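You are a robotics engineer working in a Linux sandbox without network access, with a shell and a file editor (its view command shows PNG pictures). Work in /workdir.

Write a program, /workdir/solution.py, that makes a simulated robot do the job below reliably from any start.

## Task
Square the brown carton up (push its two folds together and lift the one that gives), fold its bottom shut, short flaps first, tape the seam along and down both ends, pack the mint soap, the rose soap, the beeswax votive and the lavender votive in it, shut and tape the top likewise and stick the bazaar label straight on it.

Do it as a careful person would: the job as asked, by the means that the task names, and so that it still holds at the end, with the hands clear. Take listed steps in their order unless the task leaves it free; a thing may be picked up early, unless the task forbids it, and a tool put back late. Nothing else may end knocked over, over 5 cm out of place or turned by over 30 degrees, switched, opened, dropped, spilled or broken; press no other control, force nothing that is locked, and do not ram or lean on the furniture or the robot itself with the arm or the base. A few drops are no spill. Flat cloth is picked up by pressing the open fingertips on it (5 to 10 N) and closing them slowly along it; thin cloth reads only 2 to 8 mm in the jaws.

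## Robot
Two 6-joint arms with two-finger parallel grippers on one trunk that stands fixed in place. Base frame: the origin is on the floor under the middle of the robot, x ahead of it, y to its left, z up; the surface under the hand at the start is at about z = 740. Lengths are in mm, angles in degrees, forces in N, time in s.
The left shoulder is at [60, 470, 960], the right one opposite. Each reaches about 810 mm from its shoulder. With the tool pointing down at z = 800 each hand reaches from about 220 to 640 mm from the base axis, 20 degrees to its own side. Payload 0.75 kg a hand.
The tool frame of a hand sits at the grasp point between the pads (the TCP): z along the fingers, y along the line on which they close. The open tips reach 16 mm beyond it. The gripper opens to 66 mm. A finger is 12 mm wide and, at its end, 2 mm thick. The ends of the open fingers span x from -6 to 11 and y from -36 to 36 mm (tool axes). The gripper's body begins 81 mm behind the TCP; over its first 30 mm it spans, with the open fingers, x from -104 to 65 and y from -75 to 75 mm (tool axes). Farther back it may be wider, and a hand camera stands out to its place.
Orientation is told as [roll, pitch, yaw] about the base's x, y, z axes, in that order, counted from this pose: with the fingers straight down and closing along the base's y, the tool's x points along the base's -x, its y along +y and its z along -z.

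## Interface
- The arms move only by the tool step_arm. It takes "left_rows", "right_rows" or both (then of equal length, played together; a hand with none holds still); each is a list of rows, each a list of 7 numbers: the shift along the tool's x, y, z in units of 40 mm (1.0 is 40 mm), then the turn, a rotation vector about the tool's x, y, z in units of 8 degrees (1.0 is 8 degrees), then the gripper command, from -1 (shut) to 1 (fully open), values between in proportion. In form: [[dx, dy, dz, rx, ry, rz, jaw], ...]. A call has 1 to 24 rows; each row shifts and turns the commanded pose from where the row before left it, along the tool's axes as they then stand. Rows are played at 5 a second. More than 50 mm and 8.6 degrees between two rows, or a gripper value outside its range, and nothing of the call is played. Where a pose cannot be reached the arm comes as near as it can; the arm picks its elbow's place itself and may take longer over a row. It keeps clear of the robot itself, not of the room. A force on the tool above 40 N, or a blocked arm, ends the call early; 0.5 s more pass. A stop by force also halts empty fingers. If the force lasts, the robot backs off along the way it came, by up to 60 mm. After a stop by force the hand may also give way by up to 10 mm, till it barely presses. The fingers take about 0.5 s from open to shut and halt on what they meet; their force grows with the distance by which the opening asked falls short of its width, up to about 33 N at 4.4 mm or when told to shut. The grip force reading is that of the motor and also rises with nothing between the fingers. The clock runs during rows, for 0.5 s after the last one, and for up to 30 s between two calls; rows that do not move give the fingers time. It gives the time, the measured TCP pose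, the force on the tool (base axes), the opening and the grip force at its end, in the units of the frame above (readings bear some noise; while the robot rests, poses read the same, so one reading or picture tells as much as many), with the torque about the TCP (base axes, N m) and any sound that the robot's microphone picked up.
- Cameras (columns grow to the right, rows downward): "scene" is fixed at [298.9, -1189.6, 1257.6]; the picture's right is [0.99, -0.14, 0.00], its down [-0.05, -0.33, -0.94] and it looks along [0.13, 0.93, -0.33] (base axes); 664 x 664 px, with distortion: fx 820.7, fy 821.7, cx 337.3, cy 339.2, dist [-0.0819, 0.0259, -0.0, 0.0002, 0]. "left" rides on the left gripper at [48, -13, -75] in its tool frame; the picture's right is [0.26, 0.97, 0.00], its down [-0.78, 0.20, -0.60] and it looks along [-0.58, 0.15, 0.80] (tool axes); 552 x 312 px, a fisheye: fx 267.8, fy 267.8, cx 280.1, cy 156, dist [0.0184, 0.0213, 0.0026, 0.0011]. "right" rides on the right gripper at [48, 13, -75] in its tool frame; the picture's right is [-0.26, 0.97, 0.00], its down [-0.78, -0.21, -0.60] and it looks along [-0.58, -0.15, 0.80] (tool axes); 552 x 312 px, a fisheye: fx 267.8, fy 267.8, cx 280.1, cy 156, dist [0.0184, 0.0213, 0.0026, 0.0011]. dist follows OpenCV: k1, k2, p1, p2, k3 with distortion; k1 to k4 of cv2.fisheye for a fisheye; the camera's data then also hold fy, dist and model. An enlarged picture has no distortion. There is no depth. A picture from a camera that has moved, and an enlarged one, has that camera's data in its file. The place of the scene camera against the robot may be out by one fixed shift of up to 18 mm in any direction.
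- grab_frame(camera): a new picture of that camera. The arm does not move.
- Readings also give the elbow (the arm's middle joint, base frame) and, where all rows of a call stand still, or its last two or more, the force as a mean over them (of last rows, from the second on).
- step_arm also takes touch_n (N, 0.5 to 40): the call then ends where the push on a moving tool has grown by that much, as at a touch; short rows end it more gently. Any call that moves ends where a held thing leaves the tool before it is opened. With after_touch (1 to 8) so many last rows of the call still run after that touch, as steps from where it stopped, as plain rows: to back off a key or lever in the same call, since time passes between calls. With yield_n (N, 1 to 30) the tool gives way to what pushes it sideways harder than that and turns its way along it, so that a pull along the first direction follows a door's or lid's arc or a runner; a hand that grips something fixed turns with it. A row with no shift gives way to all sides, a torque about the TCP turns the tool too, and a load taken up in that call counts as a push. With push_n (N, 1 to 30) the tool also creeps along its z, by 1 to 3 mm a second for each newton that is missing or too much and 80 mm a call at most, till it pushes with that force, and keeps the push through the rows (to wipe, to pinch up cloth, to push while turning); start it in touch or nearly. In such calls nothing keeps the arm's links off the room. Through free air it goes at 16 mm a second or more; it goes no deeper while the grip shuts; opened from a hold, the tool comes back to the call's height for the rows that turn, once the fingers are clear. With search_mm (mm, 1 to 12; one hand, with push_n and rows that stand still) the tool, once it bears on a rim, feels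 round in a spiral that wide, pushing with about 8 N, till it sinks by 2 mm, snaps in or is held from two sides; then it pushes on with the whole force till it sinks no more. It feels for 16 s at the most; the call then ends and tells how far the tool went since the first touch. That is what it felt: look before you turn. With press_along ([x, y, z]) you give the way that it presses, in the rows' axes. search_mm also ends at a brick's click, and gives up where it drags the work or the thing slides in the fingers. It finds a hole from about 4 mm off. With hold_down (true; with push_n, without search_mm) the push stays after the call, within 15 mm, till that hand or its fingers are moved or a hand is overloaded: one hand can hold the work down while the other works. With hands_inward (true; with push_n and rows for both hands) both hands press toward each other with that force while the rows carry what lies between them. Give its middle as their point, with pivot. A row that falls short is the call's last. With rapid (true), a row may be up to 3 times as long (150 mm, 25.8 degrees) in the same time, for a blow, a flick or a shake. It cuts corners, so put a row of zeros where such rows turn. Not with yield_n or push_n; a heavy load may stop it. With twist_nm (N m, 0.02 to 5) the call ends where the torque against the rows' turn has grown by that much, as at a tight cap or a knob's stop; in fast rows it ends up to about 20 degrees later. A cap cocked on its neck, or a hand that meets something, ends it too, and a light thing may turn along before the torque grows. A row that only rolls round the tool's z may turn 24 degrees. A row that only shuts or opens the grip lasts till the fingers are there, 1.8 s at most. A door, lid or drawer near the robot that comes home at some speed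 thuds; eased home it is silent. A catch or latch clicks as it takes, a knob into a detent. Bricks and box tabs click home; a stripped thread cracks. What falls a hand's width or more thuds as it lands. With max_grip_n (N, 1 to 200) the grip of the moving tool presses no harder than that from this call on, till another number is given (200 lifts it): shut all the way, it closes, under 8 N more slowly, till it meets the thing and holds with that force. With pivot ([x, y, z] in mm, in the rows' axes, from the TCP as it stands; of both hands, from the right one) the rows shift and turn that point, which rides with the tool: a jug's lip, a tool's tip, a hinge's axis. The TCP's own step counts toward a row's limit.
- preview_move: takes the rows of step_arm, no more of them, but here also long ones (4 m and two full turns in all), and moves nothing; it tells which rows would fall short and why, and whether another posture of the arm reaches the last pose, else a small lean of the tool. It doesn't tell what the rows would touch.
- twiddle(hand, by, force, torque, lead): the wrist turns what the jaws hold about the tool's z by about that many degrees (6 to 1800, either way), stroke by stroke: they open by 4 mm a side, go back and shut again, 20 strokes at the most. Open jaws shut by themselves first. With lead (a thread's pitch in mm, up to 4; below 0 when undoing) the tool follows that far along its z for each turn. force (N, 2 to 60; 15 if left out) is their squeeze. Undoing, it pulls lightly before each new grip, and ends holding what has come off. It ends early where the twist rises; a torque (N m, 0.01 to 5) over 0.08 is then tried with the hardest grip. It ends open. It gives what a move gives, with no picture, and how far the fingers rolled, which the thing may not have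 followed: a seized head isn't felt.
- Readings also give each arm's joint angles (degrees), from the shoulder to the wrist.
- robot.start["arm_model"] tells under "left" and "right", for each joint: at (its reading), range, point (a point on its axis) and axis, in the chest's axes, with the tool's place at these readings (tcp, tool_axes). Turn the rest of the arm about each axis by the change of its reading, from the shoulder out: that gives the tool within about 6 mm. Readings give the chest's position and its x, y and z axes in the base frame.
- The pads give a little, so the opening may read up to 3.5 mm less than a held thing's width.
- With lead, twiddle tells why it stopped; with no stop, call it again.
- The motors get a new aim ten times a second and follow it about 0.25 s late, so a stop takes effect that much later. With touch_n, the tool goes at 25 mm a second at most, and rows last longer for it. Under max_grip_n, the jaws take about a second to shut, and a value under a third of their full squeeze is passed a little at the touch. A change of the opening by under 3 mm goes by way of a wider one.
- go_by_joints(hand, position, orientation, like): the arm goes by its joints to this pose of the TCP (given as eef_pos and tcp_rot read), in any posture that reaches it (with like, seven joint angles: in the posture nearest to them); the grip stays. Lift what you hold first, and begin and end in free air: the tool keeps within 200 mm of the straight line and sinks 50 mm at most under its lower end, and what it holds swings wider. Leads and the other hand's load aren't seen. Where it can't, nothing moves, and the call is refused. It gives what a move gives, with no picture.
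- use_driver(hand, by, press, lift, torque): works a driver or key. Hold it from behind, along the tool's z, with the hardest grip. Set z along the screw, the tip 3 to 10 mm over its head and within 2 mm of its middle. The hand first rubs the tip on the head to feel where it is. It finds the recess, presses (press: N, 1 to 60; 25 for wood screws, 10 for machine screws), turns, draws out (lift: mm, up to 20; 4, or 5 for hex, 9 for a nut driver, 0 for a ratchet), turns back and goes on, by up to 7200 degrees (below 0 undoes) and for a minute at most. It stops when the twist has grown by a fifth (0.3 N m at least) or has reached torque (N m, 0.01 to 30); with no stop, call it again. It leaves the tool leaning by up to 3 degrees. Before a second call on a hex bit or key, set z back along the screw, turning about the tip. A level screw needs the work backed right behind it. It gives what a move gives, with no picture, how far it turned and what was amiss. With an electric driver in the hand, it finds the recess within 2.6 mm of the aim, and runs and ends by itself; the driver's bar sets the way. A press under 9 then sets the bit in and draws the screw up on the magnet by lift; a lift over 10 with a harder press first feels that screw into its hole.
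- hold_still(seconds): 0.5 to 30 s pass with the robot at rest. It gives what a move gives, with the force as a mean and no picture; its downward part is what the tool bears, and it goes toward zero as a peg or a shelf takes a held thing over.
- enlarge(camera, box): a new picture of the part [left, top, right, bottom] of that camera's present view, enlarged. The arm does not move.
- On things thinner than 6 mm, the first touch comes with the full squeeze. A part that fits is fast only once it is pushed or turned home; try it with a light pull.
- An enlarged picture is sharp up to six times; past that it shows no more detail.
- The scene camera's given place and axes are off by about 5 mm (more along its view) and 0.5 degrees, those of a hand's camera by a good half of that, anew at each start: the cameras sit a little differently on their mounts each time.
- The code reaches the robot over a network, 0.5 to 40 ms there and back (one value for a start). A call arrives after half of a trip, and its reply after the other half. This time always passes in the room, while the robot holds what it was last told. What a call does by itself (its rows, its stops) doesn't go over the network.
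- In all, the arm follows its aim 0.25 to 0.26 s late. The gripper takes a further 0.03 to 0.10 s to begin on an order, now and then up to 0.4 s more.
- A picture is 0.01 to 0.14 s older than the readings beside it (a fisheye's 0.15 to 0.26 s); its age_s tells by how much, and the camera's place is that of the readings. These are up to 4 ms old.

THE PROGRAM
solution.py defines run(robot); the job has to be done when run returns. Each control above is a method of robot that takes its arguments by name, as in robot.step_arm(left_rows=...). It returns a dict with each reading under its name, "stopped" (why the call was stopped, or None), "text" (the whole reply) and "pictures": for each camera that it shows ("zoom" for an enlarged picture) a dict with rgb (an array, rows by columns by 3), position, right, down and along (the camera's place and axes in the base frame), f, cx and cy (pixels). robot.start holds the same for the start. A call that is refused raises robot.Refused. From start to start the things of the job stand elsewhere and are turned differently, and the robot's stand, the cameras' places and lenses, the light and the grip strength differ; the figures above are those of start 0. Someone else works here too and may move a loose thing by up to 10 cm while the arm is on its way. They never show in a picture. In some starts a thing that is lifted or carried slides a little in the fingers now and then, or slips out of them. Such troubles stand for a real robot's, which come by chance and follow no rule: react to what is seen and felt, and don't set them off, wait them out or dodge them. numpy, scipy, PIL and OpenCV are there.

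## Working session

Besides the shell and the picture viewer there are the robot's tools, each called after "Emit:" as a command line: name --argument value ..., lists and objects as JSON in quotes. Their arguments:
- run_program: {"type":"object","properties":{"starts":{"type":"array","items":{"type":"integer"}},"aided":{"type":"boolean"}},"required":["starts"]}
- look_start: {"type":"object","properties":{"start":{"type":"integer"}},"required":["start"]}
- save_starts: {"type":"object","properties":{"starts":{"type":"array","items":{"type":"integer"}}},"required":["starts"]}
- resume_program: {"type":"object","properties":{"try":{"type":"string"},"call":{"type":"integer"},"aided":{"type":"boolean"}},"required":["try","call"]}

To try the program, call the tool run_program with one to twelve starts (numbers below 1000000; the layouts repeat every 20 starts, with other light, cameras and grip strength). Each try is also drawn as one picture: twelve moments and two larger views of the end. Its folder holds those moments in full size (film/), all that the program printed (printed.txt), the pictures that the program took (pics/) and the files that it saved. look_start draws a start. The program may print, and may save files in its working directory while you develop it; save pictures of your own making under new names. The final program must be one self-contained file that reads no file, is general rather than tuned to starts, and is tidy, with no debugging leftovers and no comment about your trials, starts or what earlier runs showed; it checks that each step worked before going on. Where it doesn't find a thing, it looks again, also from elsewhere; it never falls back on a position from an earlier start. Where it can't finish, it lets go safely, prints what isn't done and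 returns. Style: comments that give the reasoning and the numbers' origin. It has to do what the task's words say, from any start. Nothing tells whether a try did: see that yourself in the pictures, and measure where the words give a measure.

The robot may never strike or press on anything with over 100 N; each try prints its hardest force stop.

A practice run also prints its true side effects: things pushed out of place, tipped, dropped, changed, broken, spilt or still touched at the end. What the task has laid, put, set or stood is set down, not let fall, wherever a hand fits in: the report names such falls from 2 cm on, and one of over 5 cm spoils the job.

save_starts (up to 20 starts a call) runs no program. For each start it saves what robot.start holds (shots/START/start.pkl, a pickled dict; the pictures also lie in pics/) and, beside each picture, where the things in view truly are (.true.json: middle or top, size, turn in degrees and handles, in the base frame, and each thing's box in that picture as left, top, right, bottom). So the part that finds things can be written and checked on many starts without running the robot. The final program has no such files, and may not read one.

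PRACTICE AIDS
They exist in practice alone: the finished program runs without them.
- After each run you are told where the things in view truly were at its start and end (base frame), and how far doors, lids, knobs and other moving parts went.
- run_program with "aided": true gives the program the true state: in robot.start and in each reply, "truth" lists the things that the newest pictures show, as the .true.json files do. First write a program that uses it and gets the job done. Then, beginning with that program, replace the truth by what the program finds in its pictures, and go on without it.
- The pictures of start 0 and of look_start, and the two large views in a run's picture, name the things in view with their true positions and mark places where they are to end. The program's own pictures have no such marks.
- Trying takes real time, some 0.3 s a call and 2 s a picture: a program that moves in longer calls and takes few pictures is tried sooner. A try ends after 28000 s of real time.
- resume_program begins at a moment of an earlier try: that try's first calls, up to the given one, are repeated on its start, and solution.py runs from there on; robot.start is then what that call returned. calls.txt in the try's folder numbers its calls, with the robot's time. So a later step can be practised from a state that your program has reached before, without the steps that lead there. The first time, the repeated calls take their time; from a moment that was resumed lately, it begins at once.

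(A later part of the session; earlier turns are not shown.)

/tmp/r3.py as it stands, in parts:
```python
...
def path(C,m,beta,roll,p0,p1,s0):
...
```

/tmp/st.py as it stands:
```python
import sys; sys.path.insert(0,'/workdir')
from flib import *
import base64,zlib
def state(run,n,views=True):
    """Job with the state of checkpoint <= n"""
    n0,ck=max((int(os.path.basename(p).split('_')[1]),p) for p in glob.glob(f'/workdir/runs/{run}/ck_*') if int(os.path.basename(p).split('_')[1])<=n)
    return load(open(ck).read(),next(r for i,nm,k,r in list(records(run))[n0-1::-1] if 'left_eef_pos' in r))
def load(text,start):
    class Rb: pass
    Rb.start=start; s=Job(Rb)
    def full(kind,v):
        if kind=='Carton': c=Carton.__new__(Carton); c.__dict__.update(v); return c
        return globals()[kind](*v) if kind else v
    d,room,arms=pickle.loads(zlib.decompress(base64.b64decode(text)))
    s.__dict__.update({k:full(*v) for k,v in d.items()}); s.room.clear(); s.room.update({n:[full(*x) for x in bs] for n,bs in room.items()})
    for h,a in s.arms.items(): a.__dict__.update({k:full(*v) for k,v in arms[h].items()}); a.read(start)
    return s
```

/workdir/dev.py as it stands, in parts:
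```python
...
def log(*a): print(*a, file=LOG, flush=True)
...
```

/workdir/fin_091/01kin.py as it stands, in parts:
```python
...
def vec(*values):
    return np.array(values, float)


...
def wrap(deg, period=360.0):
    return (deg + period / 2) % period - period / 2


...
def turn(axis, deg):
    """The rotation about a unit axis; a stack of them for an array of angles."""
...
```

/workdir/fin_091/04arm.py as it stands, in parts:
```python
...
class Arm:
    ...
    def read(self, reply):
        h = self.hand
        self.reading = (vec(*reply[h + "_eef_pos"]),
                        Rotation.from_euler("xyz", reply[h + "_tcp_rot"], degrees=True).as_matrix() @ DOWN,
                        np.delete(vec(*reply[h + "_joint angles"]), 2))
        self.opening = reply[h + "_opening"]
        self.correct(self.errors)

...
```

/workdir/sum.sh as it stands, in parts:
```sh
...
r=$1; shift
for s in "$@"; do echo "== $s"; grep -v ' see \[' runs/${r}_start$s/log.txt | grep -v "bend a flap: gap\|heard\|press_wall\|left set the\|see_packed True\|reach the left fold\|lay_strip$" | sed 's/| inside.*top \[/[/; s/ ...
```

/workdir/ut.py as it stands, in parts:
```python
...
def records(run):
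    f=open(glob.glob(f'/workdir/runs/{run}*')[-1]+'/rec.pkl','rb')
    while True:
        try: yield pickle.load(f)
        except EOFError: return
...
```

View /workdir/pics/a.png

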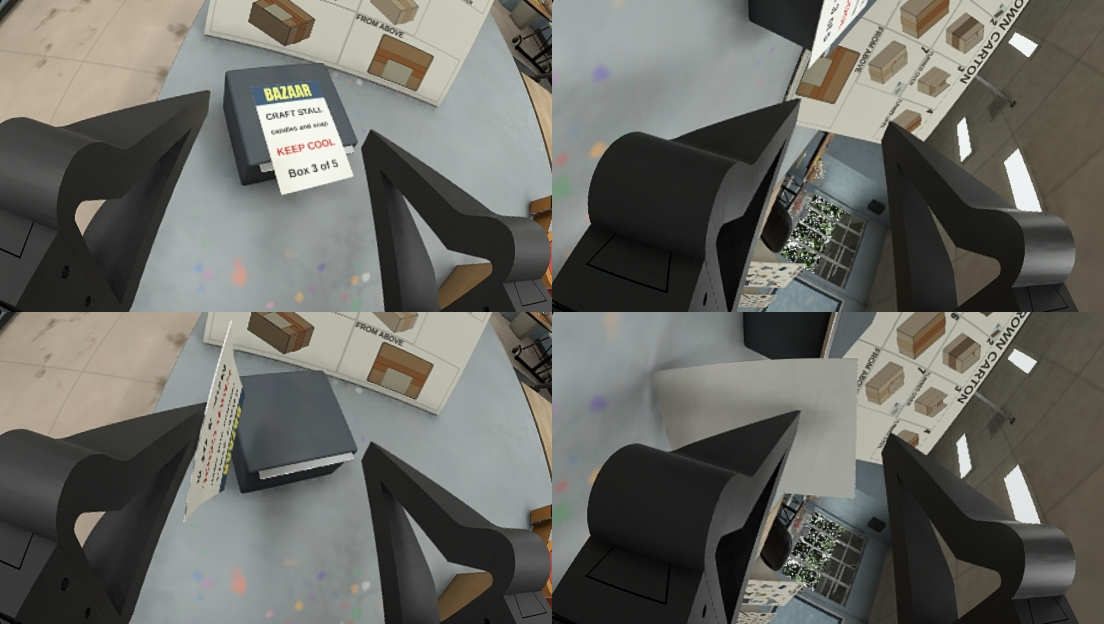

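```bash
cd /tmp && cat > q3.py <<'E'
from st import *
for d in sorted(glob.glob('/workdir/runs/091*')):
    run=os.path.basename(d); L=open(d+'/log.txt').read()
    m=re.findall(r'\[(\d+)\] see_label',L)
    out=[];last=None
    for i,nm,k,r in records(run):
        if i>=int(m[0]):
            T={t['name']:t for t in r.get('truth') or []}
            if 'bazaar label' in T and 'brown carton' in T:
                c=T['brown carton']; l=T['bazaar label']; s=(tuple(c['centre'][:2]),tuple(((vec(*l['centre'])-c['centre'])@turn(Z,c['yaw'])).round().astype(int).tolist()),round(wrap(l['yaw']-c['yaw'])),l['foot_top_z'])
                if s!=last: out.append((i,)+s)
                last=s
    print(run,out[-9:])
E
python3 q3.py | sed 's/\.0//g' | cut -c1-700; cat /workdir/fin/09flaps.py
```

```text
091_start41 [(934, (452, -140), (11, -48, 87), -90, [850, 909]), (935, (452, -140), (6, -48, 66), -90, [845, 872]), (936, (452, -140), (6, -48, 66), -90, [845, 871]), (937, (452, -140), (6, -48, 65), -90, [845, 870]), (940, (452, -140), (6, -49, 65), -90, [844, 869]), (941, (452, -139), (4, -49, 54), -90, [844, 847]), (944, (452, -139), (4, -49, 53), -90, [844, 845]), (947, (415, -101), (4, -49, 53), -89, [844, 845]), (949, (440, -122), (4, -48, 53), -90, [844, 845])]
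091_start43 [(974, (452, -142), (7, -49, 177), -89, [940, 998]), (975, (452, -142), (7, -46, 87), -90, [849, 910]), (976, (452, -142), (4, -44, 61), -90, [844, 861]), (977, (452, -142), (4, -44, 60), -90, [844, 860]), (981, (452, -142), (4, -44, 60), -90, [845, 860]), (982, (451, -142), (3, -44, 54), -90, [844, 848]), (985, (451, -142), (3, -44, 53), -90, [844, 846]), (988, (413, -102), (4, -44, 53), -90, [845, 846]), (990, (436, -123), (3, -44, 53), -90, [845, 846])]
091_start44 [(1004, (479, -148), (1, -52, 65), -90, [845, 869]), (1005, (479, -148), (1, -52, 64), -90, [845, 868]), (1006, (479, -148), (0, -51, 64), -90, [845, 867]), (1009, (479, -148), (0, -52, 63), -90, [845, 865]), (1010, (478, -147), (-1, -51, 55), -90, [844, 849]), (1011, (478, -147), (-1, -51, 54), -90, [844, 848]), (1013, (478, -147), (-1, -51, 53), -90, [844, 846]), (1017, (446, -112), (-2, -51, 53), -91, [844, 846]), (1019, (469, -133), (-2, -51, 53), -90, [844, 846])]
091_start48 [(1141, (458, -154), (14, -48, 86), -89, [848, 908]), (1142, (458, -154), (13, -49, 84), -90, [846, 906]), (1143, (458, -153), (10, -51, 61), -89, [845, 862]), (1144, (458, -153), (10, -51, 61), -89, [845, 861]), (1146, (458, -153), (9, -52, 61), -89, [845, 861]), (1147, (457, -152), (10, -51, 59), -89, [845, 858]), (1148, (457, -152), (9, -51, 53), -90, [844, 846]), (1154, (431, -122), (9, -51, 53), -89, [844, 846]), (1156, (450, -135), (9, -51, 53), -89, [844, 846])]
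091_start49 [(872, (450, -148), (10, -49, 85), -90, [847, 906]), (873, (450, -148), (5, -49, 64), -90, [845, 867]), (874, (450, -148), (5, -50, 63), -90, [845, 866]), (875, (450, -148), (5, -50, 62), -90, [845, 864]), (876, (449, -147), (4, -49, 54), -90, [844, 848]), (878, (449, -147), (4, -49, 54), -90, [844, 847]), (879, (449, -147), (4, -49, 53), -90, [844, 846]), (882, (411, -105), (3, -50, 53), -90, [844, 846]), (884, (437, -127), (3, -49, 53), -90, [844, 846])]
091_start50 [(830, (458, -154), (4, -51, 64), -90, [845, 868]), (832, (458, -154), (4, -51, 64), -90, [845, 867]), (833, (458, -154), (3, -50, 64), -90, [844, 867]), (834, (458, -153), (1, -51, 54), -90, [844, 848]), (835, (458, -153), (1, -51, 54), -90, [844, 847]), (836, (458, -153), (1, -51, 53), -90, [844, 846]), (837, (458, -153), (1, -51, 54), -90, [844, 847]), (842, (424, -115), (0, -51, 54), -90, [844, 847]), (844, (448, -136), (1, -51, 54), -90, [844, 847])]
091_start52 [(901, (468, -144), (8, -50, 85), -90, [848, 906]), (902, (468, -144), (7, -49, 84), -90, [846, 905]), (903, (468, -144), (7, -49, 83), -90, [846, 905]), (904, (468, -144), (3, -51, 64), -90, [845, 868]), (905, (468, -144), (2, -50, 64), -90, [845, 867]), (909, (468, -144), (2, -50, 63), -90, [845, 866]), (910, (468, -143), (0, -50, 54), -89, [844, 847]), (915, (433, -106), (0, -50, 54), -89, [844, 847]), (917, (456, -128), (0, -50, 54), -89, [844, 847])]
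091_start54 [(922, (454, -143), (27, 172, -52), -20, [740, 741])]
091_start55 [(996, (456, -142), (10, -53, 84), -90, [846, 906]), (997, (456, -142), (7, -53, 64), -90, [844, 867]), (998, (456, -142), (7, -53, 63), -90, [845, 866]), (999, (456, -142), (7, -53, 63), -90, [845, 865]), (1002, (456, -142), (5, -53, 62), -90, [844, 864]), (1003, (455, -142), (5, -52, 53), -90, [844, 845]), (1006, (455, -142), (5, -52, 53), -90, [844, 846]), (1009, (419, -102), (5, -51, 53), -90, [844, 846]), (1011, (443, -122), (5, -52, 53), -89, [844, 846])]
091_start57 [(927, (451, -143), (13, -55, 174), -88, [936, 995]), (928, (451, -143), (12, -51, 84), -89, [846, 907]), (929, (451, -143), (13, -52, 85), -89, [847, 907]), (930, (451, -143), (13, -52, 84), -89, [846, 906]), (931, (451, -143), (15, -52, 86), -89, [849, 908]), (932, (450, -141), (12, -53, 59), -89, [844, 858]), (938, (450, -141), (10, -53, 53), -89, [844, 845]), (946, (415, -104), (9, -53, 53), -90, [844, 846]), (948, (438, -125), (9, -53, 53), -90, [844, 846])]
091_start59 [(972, (460, -132), (6, -49, 62), -89, [844, 863]), (973, (460, -132), (6, -49, 61), -89, [845, 862]), (974, (460, -132), (5, -50, 61), -89, [845, 862]), (975, (460, -132), (5, -50, 61), -89, [845, 861]), (977, (460, -131), (6, -51, 60), -89, [844, 860]), (978, (460, -131), (5, -50, 54), -89, [845, 847]), (981, (460, -131), (5, -51, 53), -89, [845, 845]), (985, (425, -94), (5, -49, 53), -89, [845, 845]), (987, (455, -114), (5, -49, 53), -90, [845, 845])]
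091_start6 [(1111, (456, -155), (5, -46, 61), -89, [845, 861]), (1113, (456, -155), (4, -45, 60), -89, [845, 860]), (1114, (456, -155), (4, -44, 54), -89, [845, 847]), (1115, (456, -155), (4, -44, 54), -89, [844, 847]), (1117, (456, -155), (4, -44, 53), -89, [845, 845]), (1120, (419, -115), (3, -45, 53), -89, [845, 845]), (1122, (432, -124), (4, -44, 53), -89, [845, 845]), (1143, (395, -81), (4, -45, 53), -89, [845, 845]), (1145, (420, -107), (5, -45, 53), -89, [845, 845])]


# ---------------------------------------------------------------- folding the flaps

# A fingertip's path as (inward, up) from the crease of a flap that is half over, with a lean that clears the crease.
PRESSING = [(62, 50, 74), (62, 34, 66), (60, 18, 58), (58, 4, 52)]
# Two fingertips press the bent long flaps down along their arcs: (above the seam, opening, force).
SHUTTING = [(100, OPEN, 0), (52, OPEN, 0), (32, OPEN, 6), (18, 52, 13), (6, 42, 20), (2, 40, 26)]
END_LOOKS = ("right", SEAM, 55), ("right", 90, 40), ("right", 40, 30)


def gathering(c, k, along, R, inward):
    """A fingertip's way to push a long flap that leans outward in by so much, and back; that takes under 3 N."""
    outside = 52 * sind(c.folds[k]) / cosd(c.folds[k])
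    marks = (outside - 35, 100, 0), (outside - 30, 52, 0), (outside - 4, 52, 0), (inward, 50, 3), (inward, 50, 3), (-25, 55, 0), (-35, 105, 0)
    return [tip_row(c.by_hinge(k, far, up, along), R, SHUT, -c.out(k) * force) for far, up, force in marks]


def pointing(az, direction, roll):
    """Tool axes that are rolled about the level line at az, and then swung to point along direction."""
    axis = np.cross(heading(az), direction)
    return from_rotvec(axis / max(norm(axis), 1e-9) * math.degrees(math.asin(min(1, norm(axis))))) @ aim(az, 90, roll)


def clamping(hand, swing, centre, yaw, roll, lean, gap=0.0, force=10.0):
    """A shut fingertip on the middle of an end wall, pressing toward the other hand; unless level, it is swung aside."""
    az = yaw + 180 * (hand == "left")
    R = pointing(az, aim(az - swing * (lean < 90), lean)[:, 2], roll)
    return tip_row(centre - heading(az) * (LONG / 2 + BOARD + gap), R, SHUT, heading(az) * force)


class Folder(Opener):
    """Folds the flaps of the standing carton, and shifts it or turns it over."""

    def edge_plan(self, hand, k, last):
        """A finger's way to lie nearly level on a flap's top edge and push it to the fold last; an inward one goes on down.

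        The hand comes at a slant if its reach asks for that.
        """
        c, options = self.carton, []
        first, ahead = min(c.folds[k], 40), -c.out(k) * np.sign(last)
        force = 10 if k % 2 else 7      # what buckles a flap that wide, and half as much again
        # The finger's lower edge has to slope against the drag, which friction alone does not manage.
        slopes = (16, 9, 2) if last > 0 else (12, 9)
        for along, yaw, slope, roll in product((0, -15, 15), range(-60, 61, 10), slopes, (0, 180)):
            def mark(tip, lean, push=0):
                return tip_row(tip, aim(azimuth(ahead) + yaw, lean, roll), SHUT, -Z * push)

            def on_edge(fold, lift, push=0):
                # The finger's lower edge begins 6 below its tip, and lies level at a lean of 72.
                beyond = np.interp(fold, (first, max(first, 15) + 0.1, 41), (16, 22, 10)) if last > 0 else 18
                tip = (c.on_flap(k, fold, FLAP, along) + turn(Z, yaw) @ ahead * beyond / cosd(yaw)
                       + Z * (6 + beyond * sind(slope) + lift))
                return mark(tip, 72 + slope * cosd(yaw), push)
            way = [on_edge(first, 35), on_edge(first, 9)]
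            way += [on_edge(fold, 0, force) for fold in np.linspace(first, last, int(abs(last - first) / 10) + 2)]
            if last > 0:
                aside = along + 10 * np.tan(math.radians(yaw))
                down = [(c.by_hinge(k, inward, up, aside), lean) for inward, up, lean in PRESSING]
                way += [mark(*each, force + more) for each, more in zip(down, (0, 0, 2, 4))]
                way += [way[-1], *(mark(*each) for each in down[-2::-1]), mark(down[0][0] + Z * 55, down[0][1])]
            else:
                way += [way[-1], *(on_edge(last * share, 0) for share in (0.8, 0.6)), on_edge(last * 0.6, 65)]
            options.append((way, -abs(along) / 10 - abs(yaw) / 5 - abs(slope - slopes[0]) * (2 if first < -8 else 0.5)))
        return self.choose(hand, options, SHUT, (f"carton flap {k}",), 10)

    def bend(self, hand, k, last=40):
        """Bends a flap by its top edge; it springs half way back.

        Pushed from the side, the light carton would slide or shear; pressed from above, the table holds it.
        """
        arm, plan = self.arms[hand], self.edge_plan(hand, k, last)
        if plan is None or plan.worth < -18 or norm((self.carton.p - self.spot)[:2]) > 60:
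            self.carry(False)
            plan = self.edge_plan(hand, k, last)
        self.park(*set(SIDE) - {hand})
        way = self.begin(plan, "bend a flap")
        self.move(hand, way[1])
        self.settle(hand)
        off = arm.at[2] - way[2].p[2] if self.feel(hand, -Z, 18, step=2, lag=2) else 0.0
        # The height that was felt holds for as long as the finger lies on the edge.
        rows = [row._replace(p=row.p + Z * off * (row.R @ Z @ way[0].R @ Z > 0.9999)) for row in way[2:]]
        if self.move(hand, *rows, speed=35, may_stop=True):
            self.move(hand, Row(arm.p + Z * 40), way[-1])
        self.park("left")

    def crease_short(self, k):
        """Squeezes a bent short flap against its own wall. It springs back by 45 %, and so comes to lie level."""
        c, options = self.carton, []
        az, first, r = azimuth(c.out(k)), c.folds[k], 43
        marks = [(r * sind(first) - 3, 80, OPEN), (r * sind(first) - 3, r * cosd(first) + 12, OPEN)]
        marks += [(r * sind(fold), r * cosd(fold) + 2, OPEN) for fold in np.linspace(first, 110, 5)]
        marks += [(33, -28, 45), (21, -37, 26), (9, -40, 10)]      # the inner fingertip, and the opening
        for roll, side, along in product((90, -90), (0, -10, 10), (0, -12, 12)):
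            R = aim(az, 0, roll) @ turn(Y, side)
            options.append(([tip_row(c.by_hinge(k, inward - jaw / 2, up, along), R, jaw) for inward, up, jaw in marks],
                            -abs(side) / 10 - abs(along) / 10))
        way = self.begin(self.choose("right", options, OPEN, (f"carton flap {k}", "carton wall")), "crease a short flap")
        self.move("right", *way[1:], STAY, STAY, speed=70)
        self.move("right", *way[-2:-6:-1], Row(way[0].p + Z * 5), speed=70)

    def fold_short_flaps(self):
        for k in (0, 2):
            for _ in range(6):
                fold = self.carton.folds[k]
                if fold > 84:      # any higher, and the long flaps jam on it
                    break
                if fold < 38:      # any steeper, and the fingertip would push the carton along the table
                    if k and self.carton.yaw % 360 > SEAM + 6:      # the right wrist could not follow
                        self.centre()
                    self.bend("right" if k else "left", k)
                    self.see_carton({k: 45}, {k: 20}, {})
                else:
                    self.crease_short(k)
                    self.see_carton({k: 92}, {k: 68}, {k: 150}, {k: 92, 2 - k: 92}, {})
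            if self.carton.folds[k] <= 84:
                raise Trouble("a short flap does not stay down")

    def gather(self):
        """Both hands push the spread long flaps upright against each other."""
        for inward in (16, 26, 34):
            c, pairs = self.carton, []
            if min(c.folds[[1, 3]]) > -9:
                return
            self.park(*SIDE)
            for along in (20, 40):
                options = [(gathering(c, 1, -along, aim(c.yaw - 90 + yaw, lean, roll), inward), -abs(yaw) / 5 - abs(lean - 60) / 2)
                           for yaw, lean, roll in product((0, -15, 15, 30), (52, 60, 68), (0, 180))]
                right = self.choose("right", options, SHUT, ("carton",))
                options = [(gathering(c, 3, along, aim(c.yaw + 90 + yaw, lean, roll), inward), -yaw / 3 - abs(lean - 60) / 2 - along / 10)
                           for yaw, lean, roll in product(range(25, 70, 10), (52, 60, 68), (0, 180))]
                left = self.choose("left", options, SHUT, ("carton",))
                pairs += [(left, right)] * bool(left and right)
            self.in_step(pairs, "push the long flaps upright")
            self.park("left")
            self.see_carton({1: 5, 3: 5}, {1: 15, 3: -15}, {1: -15, 3: 15})

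    def bend_long_flaps(self):
        """Bends both long flaps till they stay so far over that two fingertips can press them down together."""
        self.gather()
        for k, hand in ((3, "left"), (1, "right")):
            for _ in range(3):
                if self.carton.folds[k] < 40:
                    self.bend(hand, k)
                    self.see_carton({k: 46}, {k: 20}, {})

    def in_step(self, pairs, what):
        """Plays the best pair of the two hands' plans."""
        plans = max(pairs, key=lambda pair: pair[0].worth + pair[1].worth, default=[None])
        self.together({hand: self.begin(plan, what)[1:] for hand, plan in zip(SIDE, plans)}, speed=35)

    def shut_long_flaps(self):
        """Shuts both long flaps; the left hand stays to hold them down, with a fingertip on either side of the seam."""
        for _ in range(3):
            self.bend_long_flaps()
            if min(self.carton.folds[[1, 3]]) > 33:
                self.centre()
                c = self.carton
                options = [([tip_row(c.top + c.out(0) * 50 + Z * up, aim(c.yaw + 180 - yaw, lean, roll), jaw, -Z * force)
                             for up, jaw, force in SHUTTING], -abs(yaw - 10) / 3 - abs(lean - 55) / 3 + roll / 90)
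                           for yaw, lean, roll in product((0, 10, 20), (45, 55, 65), (0, 180))]
                way = self.begin(self.choose("left", options, OPEN, ("carton",), other=self.other("left")), "shut the long flaps")
                self.move("left", *way[1:], STAY, speed=30)
                if min(self.see_carton({1: 90, 3: 90}, {1: 90, 3: 55}, {1: 55, 3: 90}, looks=END_LOOKS).folds[[1, 3]]) > 78:
                    return
                self.let_up("left")
                self.park("left")
                self.see_carton({1: 46, 3: 46})
        raise Trouble("the long flaps could not be shut")

    def let_up(self, *hands):
        for hand in hands:
            if self.arms[hand].push.any():
                self.move(hand, Row(push=NIL), Row(self.arms[hand].p + Z * 70), speed=80)

    def clamp_plans(self, ways, over):
        """Both hands' plans, the best pair of those that ways(hand, sense, swing, lean, roll) gives for either sense."""
        # The right wrist cannot point along the seam, and the left one has to keep off the robot's stand.
        wide = [] if over else [(40, 58), (52, 60), (62, 60)]
        slants = {"left": [(0, 72), (15, 72), (30, 72)] + wide, "right": [(33, 60)] + wide}
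        pairs = [[self.choose(hand, [(ways(hand, sense, *slant, roll), -slant[0] / 2)
                                     for slant, roll in product(slants[hand], range(-180, 180, 30))],
                              SHUT, ("carton",), 30 if over else 10) for hand in SIDE] for sense in (1, -1)[:1 + over]]
        pairs, what = [pair for pair in pairs if all(pair)], "turn the carton over" if over else "shift the carton"
        if not pairs:
            raise Trouble(f"no way is found to {what}")
        self.park(*SIDE)
        return {plan.hand: self.begin(plan, what) for plan in max(pairs, key=lambda pair: min(plan.worth for plan in pair))}

    def carry(self, over):
        """Takes the carton between two fingertips and slides it to the spot; with over, turns it over on the way."""
        c = self.carton
        grasp = level(c.p, c.p[2] - 34 if over else c.p[2] + 5)      # by its centre of mass
        goal = level(self.spot, TABLE_Z + c.top[2] - grasp[2] + 1 if over else grasp[2])

        def way(hand, sense, swing, lean, roll):
            end = roll + 180 * sense * SIDE[hand] * over
            marks = [(grasp + Z * 60, c.yaw, roll, lean, 35, 0), (grasp, c.yaw, roll, lean, 25, 0),
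                     (grasp, c.yaw, roll, lean, 0, 0), (grasp, c.yaw, roll, lean, 0, 10 if over else 6)]
            if over:      # in the air, the tips point at each other and roll as one
                marks += [(grasp + Z * 50, c.yaw, roll, lean)] + [(vec(415, -170, 945), 95, each, 90) for each in np.linspace(roll, end, 7)]
                marks += [(goal + Z * 50, SEAM, end, lean)]
            marks += [(goal, SEAM, end, lean, 0, 10 if over else 6), (goal, SEAM, end, lean, 0, 0),
                      (goal, SEAM, end, lean, 25, 0), (goal + Z * 80, SEAM, end, lean, 35, 0)]
            return [clamping(hand, swing, *mark) for mark in marks]

        ways = self.clamp_plans(way, over)
        self.together({hand: each[1:] for hand, each in ways.items()})
        folds = np.roll(c.folds, 4) if over else c.folds
        self.note_carton(Carton.standing(*goal[:2], SEAM, 180 - c.skew if over else c.skew, *folds))
        self.park("left")
        self.see_carton(*[{}, dict(enumerate(c.folds))][:1 + over])

    def centre(self):
        """Brings the carton back to where the gun reaches both of its ends."""
        for _ in range(4):
            off = self.carton.p - self.spot
            if abs(off[0]) < 16 and abs(off[1]) < 22 and abs(wrap(self.carton.yaw - SEAM)) < 6:
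                return
            self.carry(False)
        raise Trouble("the carton could not be brought to its spot")
```

```bash
cd /workdir && for s in 6 48; do echo == $s; grep -v " see \[\|bend\|crease" runs/091_start$s/log.txt | sed -n '/is_taped False/,/is_taped True/p' | sed 's/np.float64//; s/array//' | cut -c1-110 | head -84; done
```

```text
== 6
    [245] is_taped False 0
  [245] carry False
  [301] carry False
    [340] fit_gun (([-45., -17.,  -9.,  52.,   1.,  -0.]), (0.77)) 0
  [340] lay_strip
    [346] fit_gun (([-44., -17.,  -8.,  53.,  -0.,   0.]), (0.74)) 0
    [353] press_wall 8.0 0
    [365] fit_gun (([-46., -17.,  -8.,  52.,  -0.,   0.]), (0.67)) 0
    [365] steer -4 0
    [372] fit_gun (([-47., -17.,  -5.,  49.,  -1.,  -5.]), (0.64)) 0
    [372] steer -16 0
    [383] fit_gun (([-47., -16.,  -5.,  49.,   0.,  -2.]), (0.4)) 0
    [383] steer -7 0
    [390] press_wall -10.5 2
  [393] heard snap
    contrast right 54/0 27/2 -
    contrast left - 18/0 1/0
    contrast right 60/0 48/0 -
    contrast left - 14/30 1/0
    [423] is_taped False 0
    [446] fit_gun (([-43., -17.,  -9.,  52.,   1.,  -0.]), (0.78)) 0
  [446] lay_strip
    [451] fit_gun (([-42., -17.,  -8.,  53.,  -0.,   0.]), (0.74)) 0
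    [460] press_wall 8.0 0
    [471] fit_gun (([-45., -17.,  -7.,  53.,  -0.,   0.]), (0.7)) 0
    [471] steer -3 0
    [478] fit_gun (([-44., -18.,  -8.,  52.,   1.,  -2.]), (0.69)) 0
    [478] steer -9 0
    [489] fit_gun (([-45., -17.,  -4.,  50.,  -1.,  -1.]), (0.43)) 0
    [489] steer -6 0
    [497] press_wall -11.75 2
  [499] heard snap
    contrast right 53/0 26/3 -
    contrast left - 18/0 62/0
    [523] is_taped True 0
    [794] is_taped False 0
  [868] carry False
    [904] fit_gun (([-43., -17.,  -9.,  52.,   1.,  -0.]), (0.75)) 0
  [904] lay_strip
    [910] fit_gun (([-46., -17.,  -3.,  55.,  -0.,   0.]), (0.72)) 0
    [918] press_wall 6.75 1
  [921] heard snap, rip
    [928] fit_gun (([-48., -17.,  -3.,  55.,  -0.,  -0.]), (0.7)) 0
    [928] steer -7 0
    [935] fit_gun (([-49., -16.,  -2.,  53.,  -0.,  -2.]), (0.59)) 0
    [935] steer -11 0
    [946] fit_gun (([-49., -17.,  -1.,  53.,  -0.,  -2.]), (0.53)) 0
    [946] steer -13 0
    [956] press_wall -14.25 1
  [957] heard rip, snap, rip
  [958] heard snap
    contrast right 3/0 44/0 -
    contrast left - 24/5 64/0
    contrast right 1/0 49/0 -
    contrast left - 12/28 57/0
    [992] is_taped False 0
    [1010] fit_gun (([-44., -17.,  -9.,  52.,   1.,   0.]), (0.78)) 0
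  [1010] lay_strip
    [1015] fit_gun (([-43., -17.,  -8.,  52.,   0.,   0.]), (0.72)) 0
    [1024] press_wall 9.25 1
  [1025] heard snap, rip, rip
    [1035] fit_gun (([-46., -17.,  -8.,  52.,  -0.,   0.]), (0.68)) 0
    [1035] steer -4 0
    [1042] fit_gun (([-48., -17.,  -5.,  47.,  -1.,  -4.]), (0.57)) 0
    [1042] steer -16 0
    [1053] fit_gun (([-47., -16.,  -6.,  48.,  -0.,  -2.]), (0.54)) 0
    [1053] steer -18 0
    [1061] press_wall -11.75 1
  [1062] heard rip, snap, rip
  [1063] heard snap
    contrast right 56/0 43/0 -
    contrast left - 24/5 63/0
    [1092] is_taped True 0
== 48
    [277] is_taped False 0
  [277] carry False
  [337] carry False
    [379] fit_gun (([-44., -17., -10.,  52.,   1.,  -0.]), (0.75)) 0
  [379] lay_strip
    [383] fit_gun (([-48., -17.,  -7.,  52.,   0.,  -0.]), (0.64)) 0
    [397] press_wall 14.25 1
    [406] fit_gun (([-51., -17.,  -1.,  47.,  -2.,  -1.]), (0.56)) 0
    [406] steer -10 0
    [413] fit_gun (([-47., -17.,  -3.,  46.,  -1.,  -0.]), (0.46)) 0
    [413] steer -22 0
    [425] fit_gun (([-54., -17.,  -5.,  49.,  -1.,  -2.]), (0.46)) 0
    [425] steer -12 0
    [435] press_wall -14.25 2
  [438] heard snap
    contrast right 65/0 31/0 -
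    contrast left - 7/0 0/0
    contrast right 69/0 44/0 -
    contrast left - 11/43 6/0
    [474] is_taped False 0
    [496] fit_gun (([-44., -18.,  -9.,  52.,   1.,  -0.]), (0.73)) 0
  [496] lay_strip
    [502] fit_gun (([-44., -17.,  -7.,  53.,   1.,  -0.]), (0.67)) 0
    [516] press_wall 14.25 0
    [527] fit_gun (([-45., -17.,  -7.,  53.,   0.,   0.]), (0.66)) 0
    [527] steer -3 0
    [534] fit_gun (([-44., -18.,  -8.,  52.,   1.,  -2.]), (0.6)) 0
    [534] steer -10 0
    [546] fit_gun (([-47., -16.,  -5.,  49.,  -0.,  -2.]), (0.4)) 0
    [546] steer -7 0
    [556] press_wall -14.25 1
  [558] heard snap
    contrast right 68/0 21/0 -
    contrast left - 7/0 67/0
    [586] is_taped True 0
    [924] is_taped False 0
  [986] carry False
   [988] left shift the carton: gap 20 worth -17 az -94 lean 60
    [1027] fit_gun (([-42., -17.,  -5.,  54.,   1.,  -1.]), (0.76)) 0
  [1027] lay_strip
    [1031] fit_gun (([-41., -17.,  -4.,  55.,   1.,  -0.]), (0.72)) 0
    [1043] press_wall 11.75 1
  [1044] heard snap, rip
    [1054] fit_gun (([-43., -18.,  -3.,  53.,   1.,   1.]), (0.68)) 0
    [1054] steer -7 0
    [1061] fit_gun (([-40., -17.,  -7.,  54.,   1.,  -2.]), (0.52)) 0
    [1061] steer -15 0
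    [1073] fit_gun (([-43., -16.,  -3.,  52.,   0.,  -2.]), (0.55)) 0
    [1073] steer -20 0
    [1083] press_wall -14.25 2
  [1084] heard rip, snap, rip
  [1085] heard snap
    contrast right 60/0 40/0 -
    contrast left - 5/0 58/0
    [1119] is_taped True 0
```

```bash
cd /workdir && cat fin/10tape.py; cat /tmp/g14.py
```

```text
# ---------------------------------------------------------------- taping

GUN_Z = 769.0      # the middle of the lying gun, about which the next two points are given
GRIP, ROLLER = vec(-44, -17.3, -5), vec(141.5, -50.5, 0)
GUN_LEAN, GUN_DROOP = 42.0, 11.0      # lifted, the gun sinks between the pads till its handle meets the palm
GUN_SAG = vec(0, -0.35, -0.2, 0, 0, 0)
GUN_BALLS = np.array([(36, 9, 0, 58), (135, -45, 0, 32), (95, -25, 0, 32), (-140, -17, 0, 20), (-100, -17, 0, 20)], float)

# The roller's way as (along the seam, above the top, the gun's tilt, forces along and down); its radius is 12.
# Tape sticks only to a wall that the roller meets first, and the blade clears the far corner only from -60 on.
END_WALL, TAPE_DOWN = LONG / 2 + BOARD, 52.0      # the leaflet shows the tape half way down the ends
STRIP_START = [(-150, 20, 15), (-145, -TAPE_DOWN, 15), (-122, -TAPE_DOWN, 15), (-122, -10, 12)]
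STRIP_MIDDLE = [(-50, 5, -8, 1, 4), (0, 5, -15, 1, 4), (90, 5, -15, 1, 4), (88, 6, -60, 0, 2)]
STRIP_END = [(122, 0, -62), (122, -42, -62), (152, -42, -60), (160, 30, -52), (140, 70, -40)]
CREEP = 4.0      # pressed on a wall, the gun creeps sideways between the pads by 0 to 10 mm, always to the same side


def gun_way(place):
    """The right hand's way to the lying gun's handle, from behind, and up with it."""
    p, R = level(place, GUN_Z) + turn(Z, place[2]) @ GRIP, aim(place[2], GUN_LEAN, 180)
    return [Row(p - R[:, 2] * 70 + Z * 30, R, 50), Row(p - R[:, 2] * 40, R), Row(p, R), Row(p + Z * 75, R)]


def gun_in_hand(x):
    """The gun's middle and axes in the tool's frame, from the grip's place on it and the tool's turns against it."""
    axes = (from_rotvec(vec(x[4], 0, x[5])) @ aim(0, x[3], 180)).T
    return -axes @ x[:3], axes


def tape_contrast(view, c):
    """By what share the colour along the strip differs from the card's on both sides; NaN where it is not seen.

    Bare card gives under 0.05. Tape gives 0.3 to 0.8, and down to 0.1 where glare bleaches it.
    """
    marks = np.r_[np.arange(-TAPE_DOWN, -7, 3) - END_WALL, np.arange(-105, 106, 3), np.arange(7, TAPE_DOWN + 1, 3) + END_WALL]
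    along, down = np.clip(marks, -END_WALL, END_WALL), np.maximum(np.abs(marks) - END_WALL, 0)
    middles = c.top + np.outer(along, c.R[:, 0]) - np.outer(down, Z)
    across = np.add.outer((-36, -13, 13, 36), np.arange(-4, 5))      # the tape is 48 wide, and the seam is left out
    pixels = view.pixels(middles[:, None] + np.outer(across, c.R[:, 1]))
    colours = [sample(np.where(view.blind, np.nan, np.log(channel + 10)), pixels) for channel in cv2.split(np.float32(view.rgb))]
    bands = np.median(np.reshape(colours, (3, len(marks), *across.shape)), -1)
    facing = (down == 0) | (np.sign(along) * ((view.p - middles) @ c.R[:, 0]) > 60)
    return np.where(facing, norm((bands @ vec(-0.5, 0.5, 0.5, -0.5)).T), np.nan)


class Taper(Folder):
    """Works the tape gun with the right hand."""

    def __init__(self, robot):
        super().__init__(robot)
        self.gun, self.gun_grip, self.gun_place = gun_in_hand(vec(*GRIP, GUN_LEAN + GUN_DROOP, 0, 0)), GRIP, None
        self.mark, self.aside = None, 0.0      # where the roller is wanted, and how far across the seam to aim for that
        self.flaws = []

    def fit_gun(self):
        """How the gun sits in the fingers; a push from the side may have lifted its handle off the palm."""
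        arm, view = self.right, self.look("right")

        def model(x):
            p, R = gun_in_hand(x)
            p, R = arm.at + arm.axes @ (p - R @ Z * GUN_Z), arm.axes @ R
            return [(view, colour, moved(boxes, p, R), moved(screens, p, R)) for colour, boxes, screens in KINDS["tape gun"].parts]

        return max((fit(model, (*GRIP, GUN_LEAN + droop, 0, 0), (8, 1, 4, 6, 2, 2)) for droop in (GUN_DROOP, 5, -1)),
                   key=lambda found: found.share)

    def see_gun_in_hand(self):
        """Notes how the gun sits in the fingers; tells whether it is there."""
        arm, found = self.right, self.fit_gun()
        p, R = gun_in_hand(found.x)
        self.gun, self.gun_grip = (p, R), found.x[:3]
        arm.load = np.column_stack([p + GUN_BALLS[:, :3] @ R.T, GUN_BALLS[:, 3]])
        return 16 < arm.opening < 28 and found.count > 20

    def take_gun(self):
        for _ in range(4):
            self.find("tape gun")
            place = self.places["tape gun"]
            self.begin(self.choose("right", [(gun_way(place), 0)], 50, ("tape gun",)), "grip the tape gun")
            if self.find("tape gun", [self.look("right")]) > 12 or norm(self.right.p - gun_way(place)[0].p) > 1:
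                continue
            way = gun_way(self.places["tape gun"])
            self.move("right", way[1], speed=80)
            self.settle("right")
            self.move("right", way[2], speed=80)
            self.last_gripped = "tape gun"
            self.move("right", Row(jaw=SHUT), *[STAY] * 5, max_grip_n=21)      # light enough for the gun to sink
            if 16 < self.right.opening < 28:      # the handle is 22 thick
                self.right.bias = self.right.bias + GUN_SAG
                stop = self.move("right", way[3], STAY, speed=80, may_stop=True) or self.move("right", STAY, may_stop=True, max_grip_n=200)
                if not stop and self.see_gun_in_hand():
                    self.gun_place = self.places["tape gun"] if self.gun_place is None else self.gun_place
                    self.forget("tape gun")
                    return
                self.move("right", way[2])
                self.drop_gun()
            self.move("right", Row(jaw=50), STAY, *way[1::-1])
            self.recover("tape gun")
        raise Trouble("the tape gun could not be taken")

    def drop_gun(self):
        self.right.bias, self.right.load = self.right.bias - GUN_SAG, NO_LOAD

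    def put_gun(self):
        """Lays the gun where it was; one that has slipped out is noted as being below the hand."""
        if self.right.opening < 10:
            self.drop_gun()
            self.note("tape gun", level(self.right.at, self.gun_place[2]))
            return
        off = self.gun_grip - GRIP
        way = gun_way(self.gun_place + level(turn(Z, self.gun_place[2]) @ off, 0))
        self.begin(self.choose("right", [([way[3]], 0)], 22), "lay the tape gun down")
        # Its nose lands first, and it turns level between the pads.
        self.move("right", Row(way[2].p + Z * (off[2] + 9)), speed=60)
        self.feel("right", -Z, 21, lag=2)
        self.move("right", Row(jaw=50), STAY, STAY)
        self.drop_gun()
        self.note("tape gun", self.gun_place)
        self.move("right", Row(self.right.p + Z * 6), *way[1::-1], speed=80)
        self.find("tape gun", [self.look("right")])

    def rolling(self, along, up, tilt, push_along=0.0, push_down=0.0):
        """The tool's pose for a mark of the roller's way."""
        e, (p, R) = self.carton.out(1) @ turn(Z, 90), self.gun
        nose, back = e * sind(tilt) - Z * cosd(tilt), -e * cosd(tilt) - Z * sind(tilt)
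        axes = np.column_stack([nose, back, np.cross(nose, back)]) @ R.T
        roller = self.carton.top + e * along + np.cross(Z, e) * self.aside + Z * up
        return Row(roller - axes @ (p + R @ ROLLER), axes, SHUT, e * push_along - Z * push_down)

    def roller(self, p, R):
        """The roller's place as (along, across, up) with the gun sitting like that in the fingers."""
        return (self.right.at + self.right.axes @ (p + R @ ROLLER) - self.carton.top) @ self.carton.R

    def roll(self, *marks, speed=50.0):
        """Takes the roller through the marks, and gives its place."""
        way = []
        for a, b in zip([self.mark, *marks], marks):
            # The gun turns about its roller, which straight legs of the tool follow only if they are short.
            a, b = (np.pad(vec(*mark), (0, 5 - len(mark))) for mark in (a, b))
            way += [self.rolling(*mark) for mark in np.linspace(a, b, int(abs(a[2] - b[2]) / 6) + 2)[1:]]
        self.move("right", *way, speed=speed)
        self.mark = marks[-1]
        return self.roller(*self.gun)

    def steer(self):
        """Aims the roller back over the seam, as tape that runs over 17 mm beside it does not hold, and the gun along it."""
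        found = self.fit_gun()
        off = self.roller(*gun_in_hand(found.x) if sound(found) else self.gun)[1]
        self.aside -= np.clip(off + CREEP, -12, 12)
        if sound(found):
            # Turned 4 degrees too far, the gun is pressed on to the palm by the far wall, and not off it.
            (p0, R0), (_, R) = self.gun, gun_in_hand(vec(*GRIP, max(found.x[3] - 4, 40), 0, 0))
            self.gun = p0 + (R0 - R) @ ROLLER, R

    def far_tilt(self):
        """The flatter the gun lies at the far wall, the less its push prises the jaws; the robot's stand sets the limit."""
        for tilt in range(-78, -62, 2):
            plan = self.choose("right", [([self.rolling(*mark[:2], tilt) for mark in STRIP_END[:2]], 0)], 22, ("carton",))
            if plan and plan.gap > 1:
                return tilt
        return -62

    def press_wall(self, mark, opening):
        """Presses the roller on an end wall till the handle begins to prise the jaws apart; gives the mark for that.

        The tape needs about 3 N. The force reading cannot tell that, but the grip gives way at about 4.
        """
        along, up, tilt = mark
        for force in np.arange(3, 15, 1.25):
            # Where the gun lies flat, it tips as the grip gives, and its roller would sink.
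            mark = along, up + force / 2 * (tilt < 0), tilt, -force * np.sign(along)
            self.roll(mark, mark, speed=30)
            if self.right.opening > opening + (1.5 if tilt < 0 else 1):
                break
        return mark

    def holding_plan(self, strip):
        """The left hand's way to press the carton down behind the roller, clear of the gun at the far wall."""
        c = self.carton
        points, radii = arm_balls("right", strip.qs[-len(strip.qs) // 3::2], self.right.balls(22))
        other = points.reshape(-1, 3), np.tile(radii, len(points))
        options = []
        for along, yaw, lean, roll in product((35, 15, -5), range(0, 60, 10), (45, 55, 65), (180, 0)):
            R = aim(c.yaw + 90 + yaw, lean, roll)
            options.append(([tip_row(c.by_hinge(3, inward, up, along), R, SHUT, -Z * force)
                             for inward, up, force in ((-20, 60, 0), (58, 25, 0), (58, 3, 0), (58, 3, 13))], along / 10))
        return self.choose("left", options, SHUT, ("carton",), other=other)

    def is_taped(self):
        """Whether the tape runs without a gap from one end wall to the other."""
        c, shown = self.carton, False
        if not c.shut:
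            return False
        for right, left in ((0, 165), (-30, 135)):
            for hand, toward, end in (("right", right, -1), ("left", left, 1)):
                self.park(*set(SIDE) - {hand})
                view = self.look_at(hand, c.top + c.R[:, 0] * END_WALL * end, 270, c.yaw + toward, 52)
                contrast = tape_contrast(view, c)
                beside = np.pad(contrast, 3, "edge")      # a narrow gap is blurred, but still shows as a dip
                shown |= (contrast > 0.09) & ~(contrast < 0.55 * np.minimum(beside[:-6], beside[6:]))
            if shown.all():
                return True
        return False

    def seal(self):
        """Shuts the long flaps and tapes them; a strip with a gap is covered by another."""
        for _ in range(4):
            if self.is_taped():
                return
            self.shut_long_flaps()
            self.take_gun()
            self.lay_strip()
            self.put_gun()
            self.park("left")
            self.see_carton({}, {1: 45, 3: 45}, looks=END_LOOKS)
        if not self.carton.shut:
            raise Trouble("the tape does not hold the flaps")
        if not self.is_taped():
            self.flaws.append("one strip of tape has a gap")

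    def lay_strip(self):
        """Lays tape from the near end wall over the seam and down the far one, while the left hand holds the carton."""
        self.aside, marks = -CREEP, STRIP_START + STRIP_MIDDLE + STRIP_END
        plan = self.choose("right", [([self.rolling(*mark) for mark in marks], 0)], 22, ("carton",))
        self.begin(plan, "run the tape gun over the carton")
        hold = self.holding_plan(plan)
        if hold is None or not self.see_gun_in_hand():
            raise Trouble("the tape cannot be laid")
        self.heard, self.mark = "", STRIP_START[0]
        self.roll(STRIP_START[1], speed=80)
        self.settle("right")
        opening = self.right.opening
        force = self.press_wall(STRIP_START[2], opening)[3]
        wall = self.roll((*STRIP_START[3], force), speed=30)[0]
        # Pressed on the wall, the roller jumps forward as it tops the corner. It is set down close to that.
        for up in range(-6, 25, 3):
            if self.roll((STRIP_START[3][0], up, 10, force))[0] > wall + 14:
                break
        self.roll((-98, up, 8), (-98, 5, 5, 0, 4), (-96, 5, 5, 0, 4), speed=25)
        self.steer()
        self.roll(*STRIP_MIDDLE[:2])
        # Half the strip holds the flaps while the left hand moves round behind the roller.
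        self.move("left", Row(push=NIL), Row(self.left.p + Z * 30), speed=80)
        self.go("left", hold.way[0], hold.qs[0])
        self.roll(*STRIP_MIDDLE[2:])
        self.steer()
        self.move("left", *hold.way[1:], STAY)
        top = max(self.roll((92, 6, -60, 1, 2))[2], 8)
        for along in range(96, 150, 4):
            if top - self.roll((along, 6, -60, 1, 2))[2] > 5:
                break
        # The roller has dropped off the corner. The tape bridges the gap only if the wall is met close below that.
        tilt = self.far_tilt()
        up = -11 - self.roll((along, 0, tilt))[2]
        self.steer()
        along, up, *rest = self.press_wall((STRIP_END[0][0], up, tilt), opening)
        self.roll((along, up - 39, *rest), speed=20)
        self.roll(*STRIP_END[2:], speed=60)
        # The tape rips as it comes off the roll and snaps where it ends; the carton is not let go while it hangs on it.
        if self.heard.rfind("snap") <= self.heard.rfind("rip"):
            self.roll((120, 130, -30), speed=60)
        self.move("left", Row(push=NIL), *hold.way[1::-1], speed=80)
from st import *
exec(open('/workdir/dev.py').read()[open('/workdir/dev.py').read().index('def unfolded'):])
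import re as _re
ims=[]
for a in sys.argv[1:]:
    run,n=a.split(':'); n=int(n); V=[v for v in load_views(run) if v.info['n']<=n]
    txt=open(f'/workdir/runs/{run}/log.txt').read()
    see=[(int(m[0]),np.array(m[1].split(),float)) for m in _re.findall(r'\[(\d+)\] see \[([^\]]*)\]',txt) if int(m[0])<=n][-1]
    top='top' in V[-1].info['stage']
    class b: carton=Carton.standing(*see[1][:4],*see[1][4:8],*([90]*4 if top else [0]*4))
    W=[v for v in V if v.info['n']>see[0]]
    v=[v for v in W if v.hand=='left'][0]
    im=unfolded(b,v)[:,400:]; d=tape_contrast(v,b.carton)
    cv2.putText(im,a,(5,235),0,.5,(255,255,255)); 
    px=v.pixels(b.carton.top+b.carton.R[:,0]*113).astype(int); x0,y0=np.clip(px-(75,50),0,(402,212))
    ims.append(np.hstack([im,cv2.resize(v.rgb[y0:y0+100,x0:x0+150,::-1],None,fx=2.4,fy=2.4,interpolation=cv2.INTER_CUBIC)]))
    print(a,(d[76:]*100).round().astype(int))
grid(ims,2)
```

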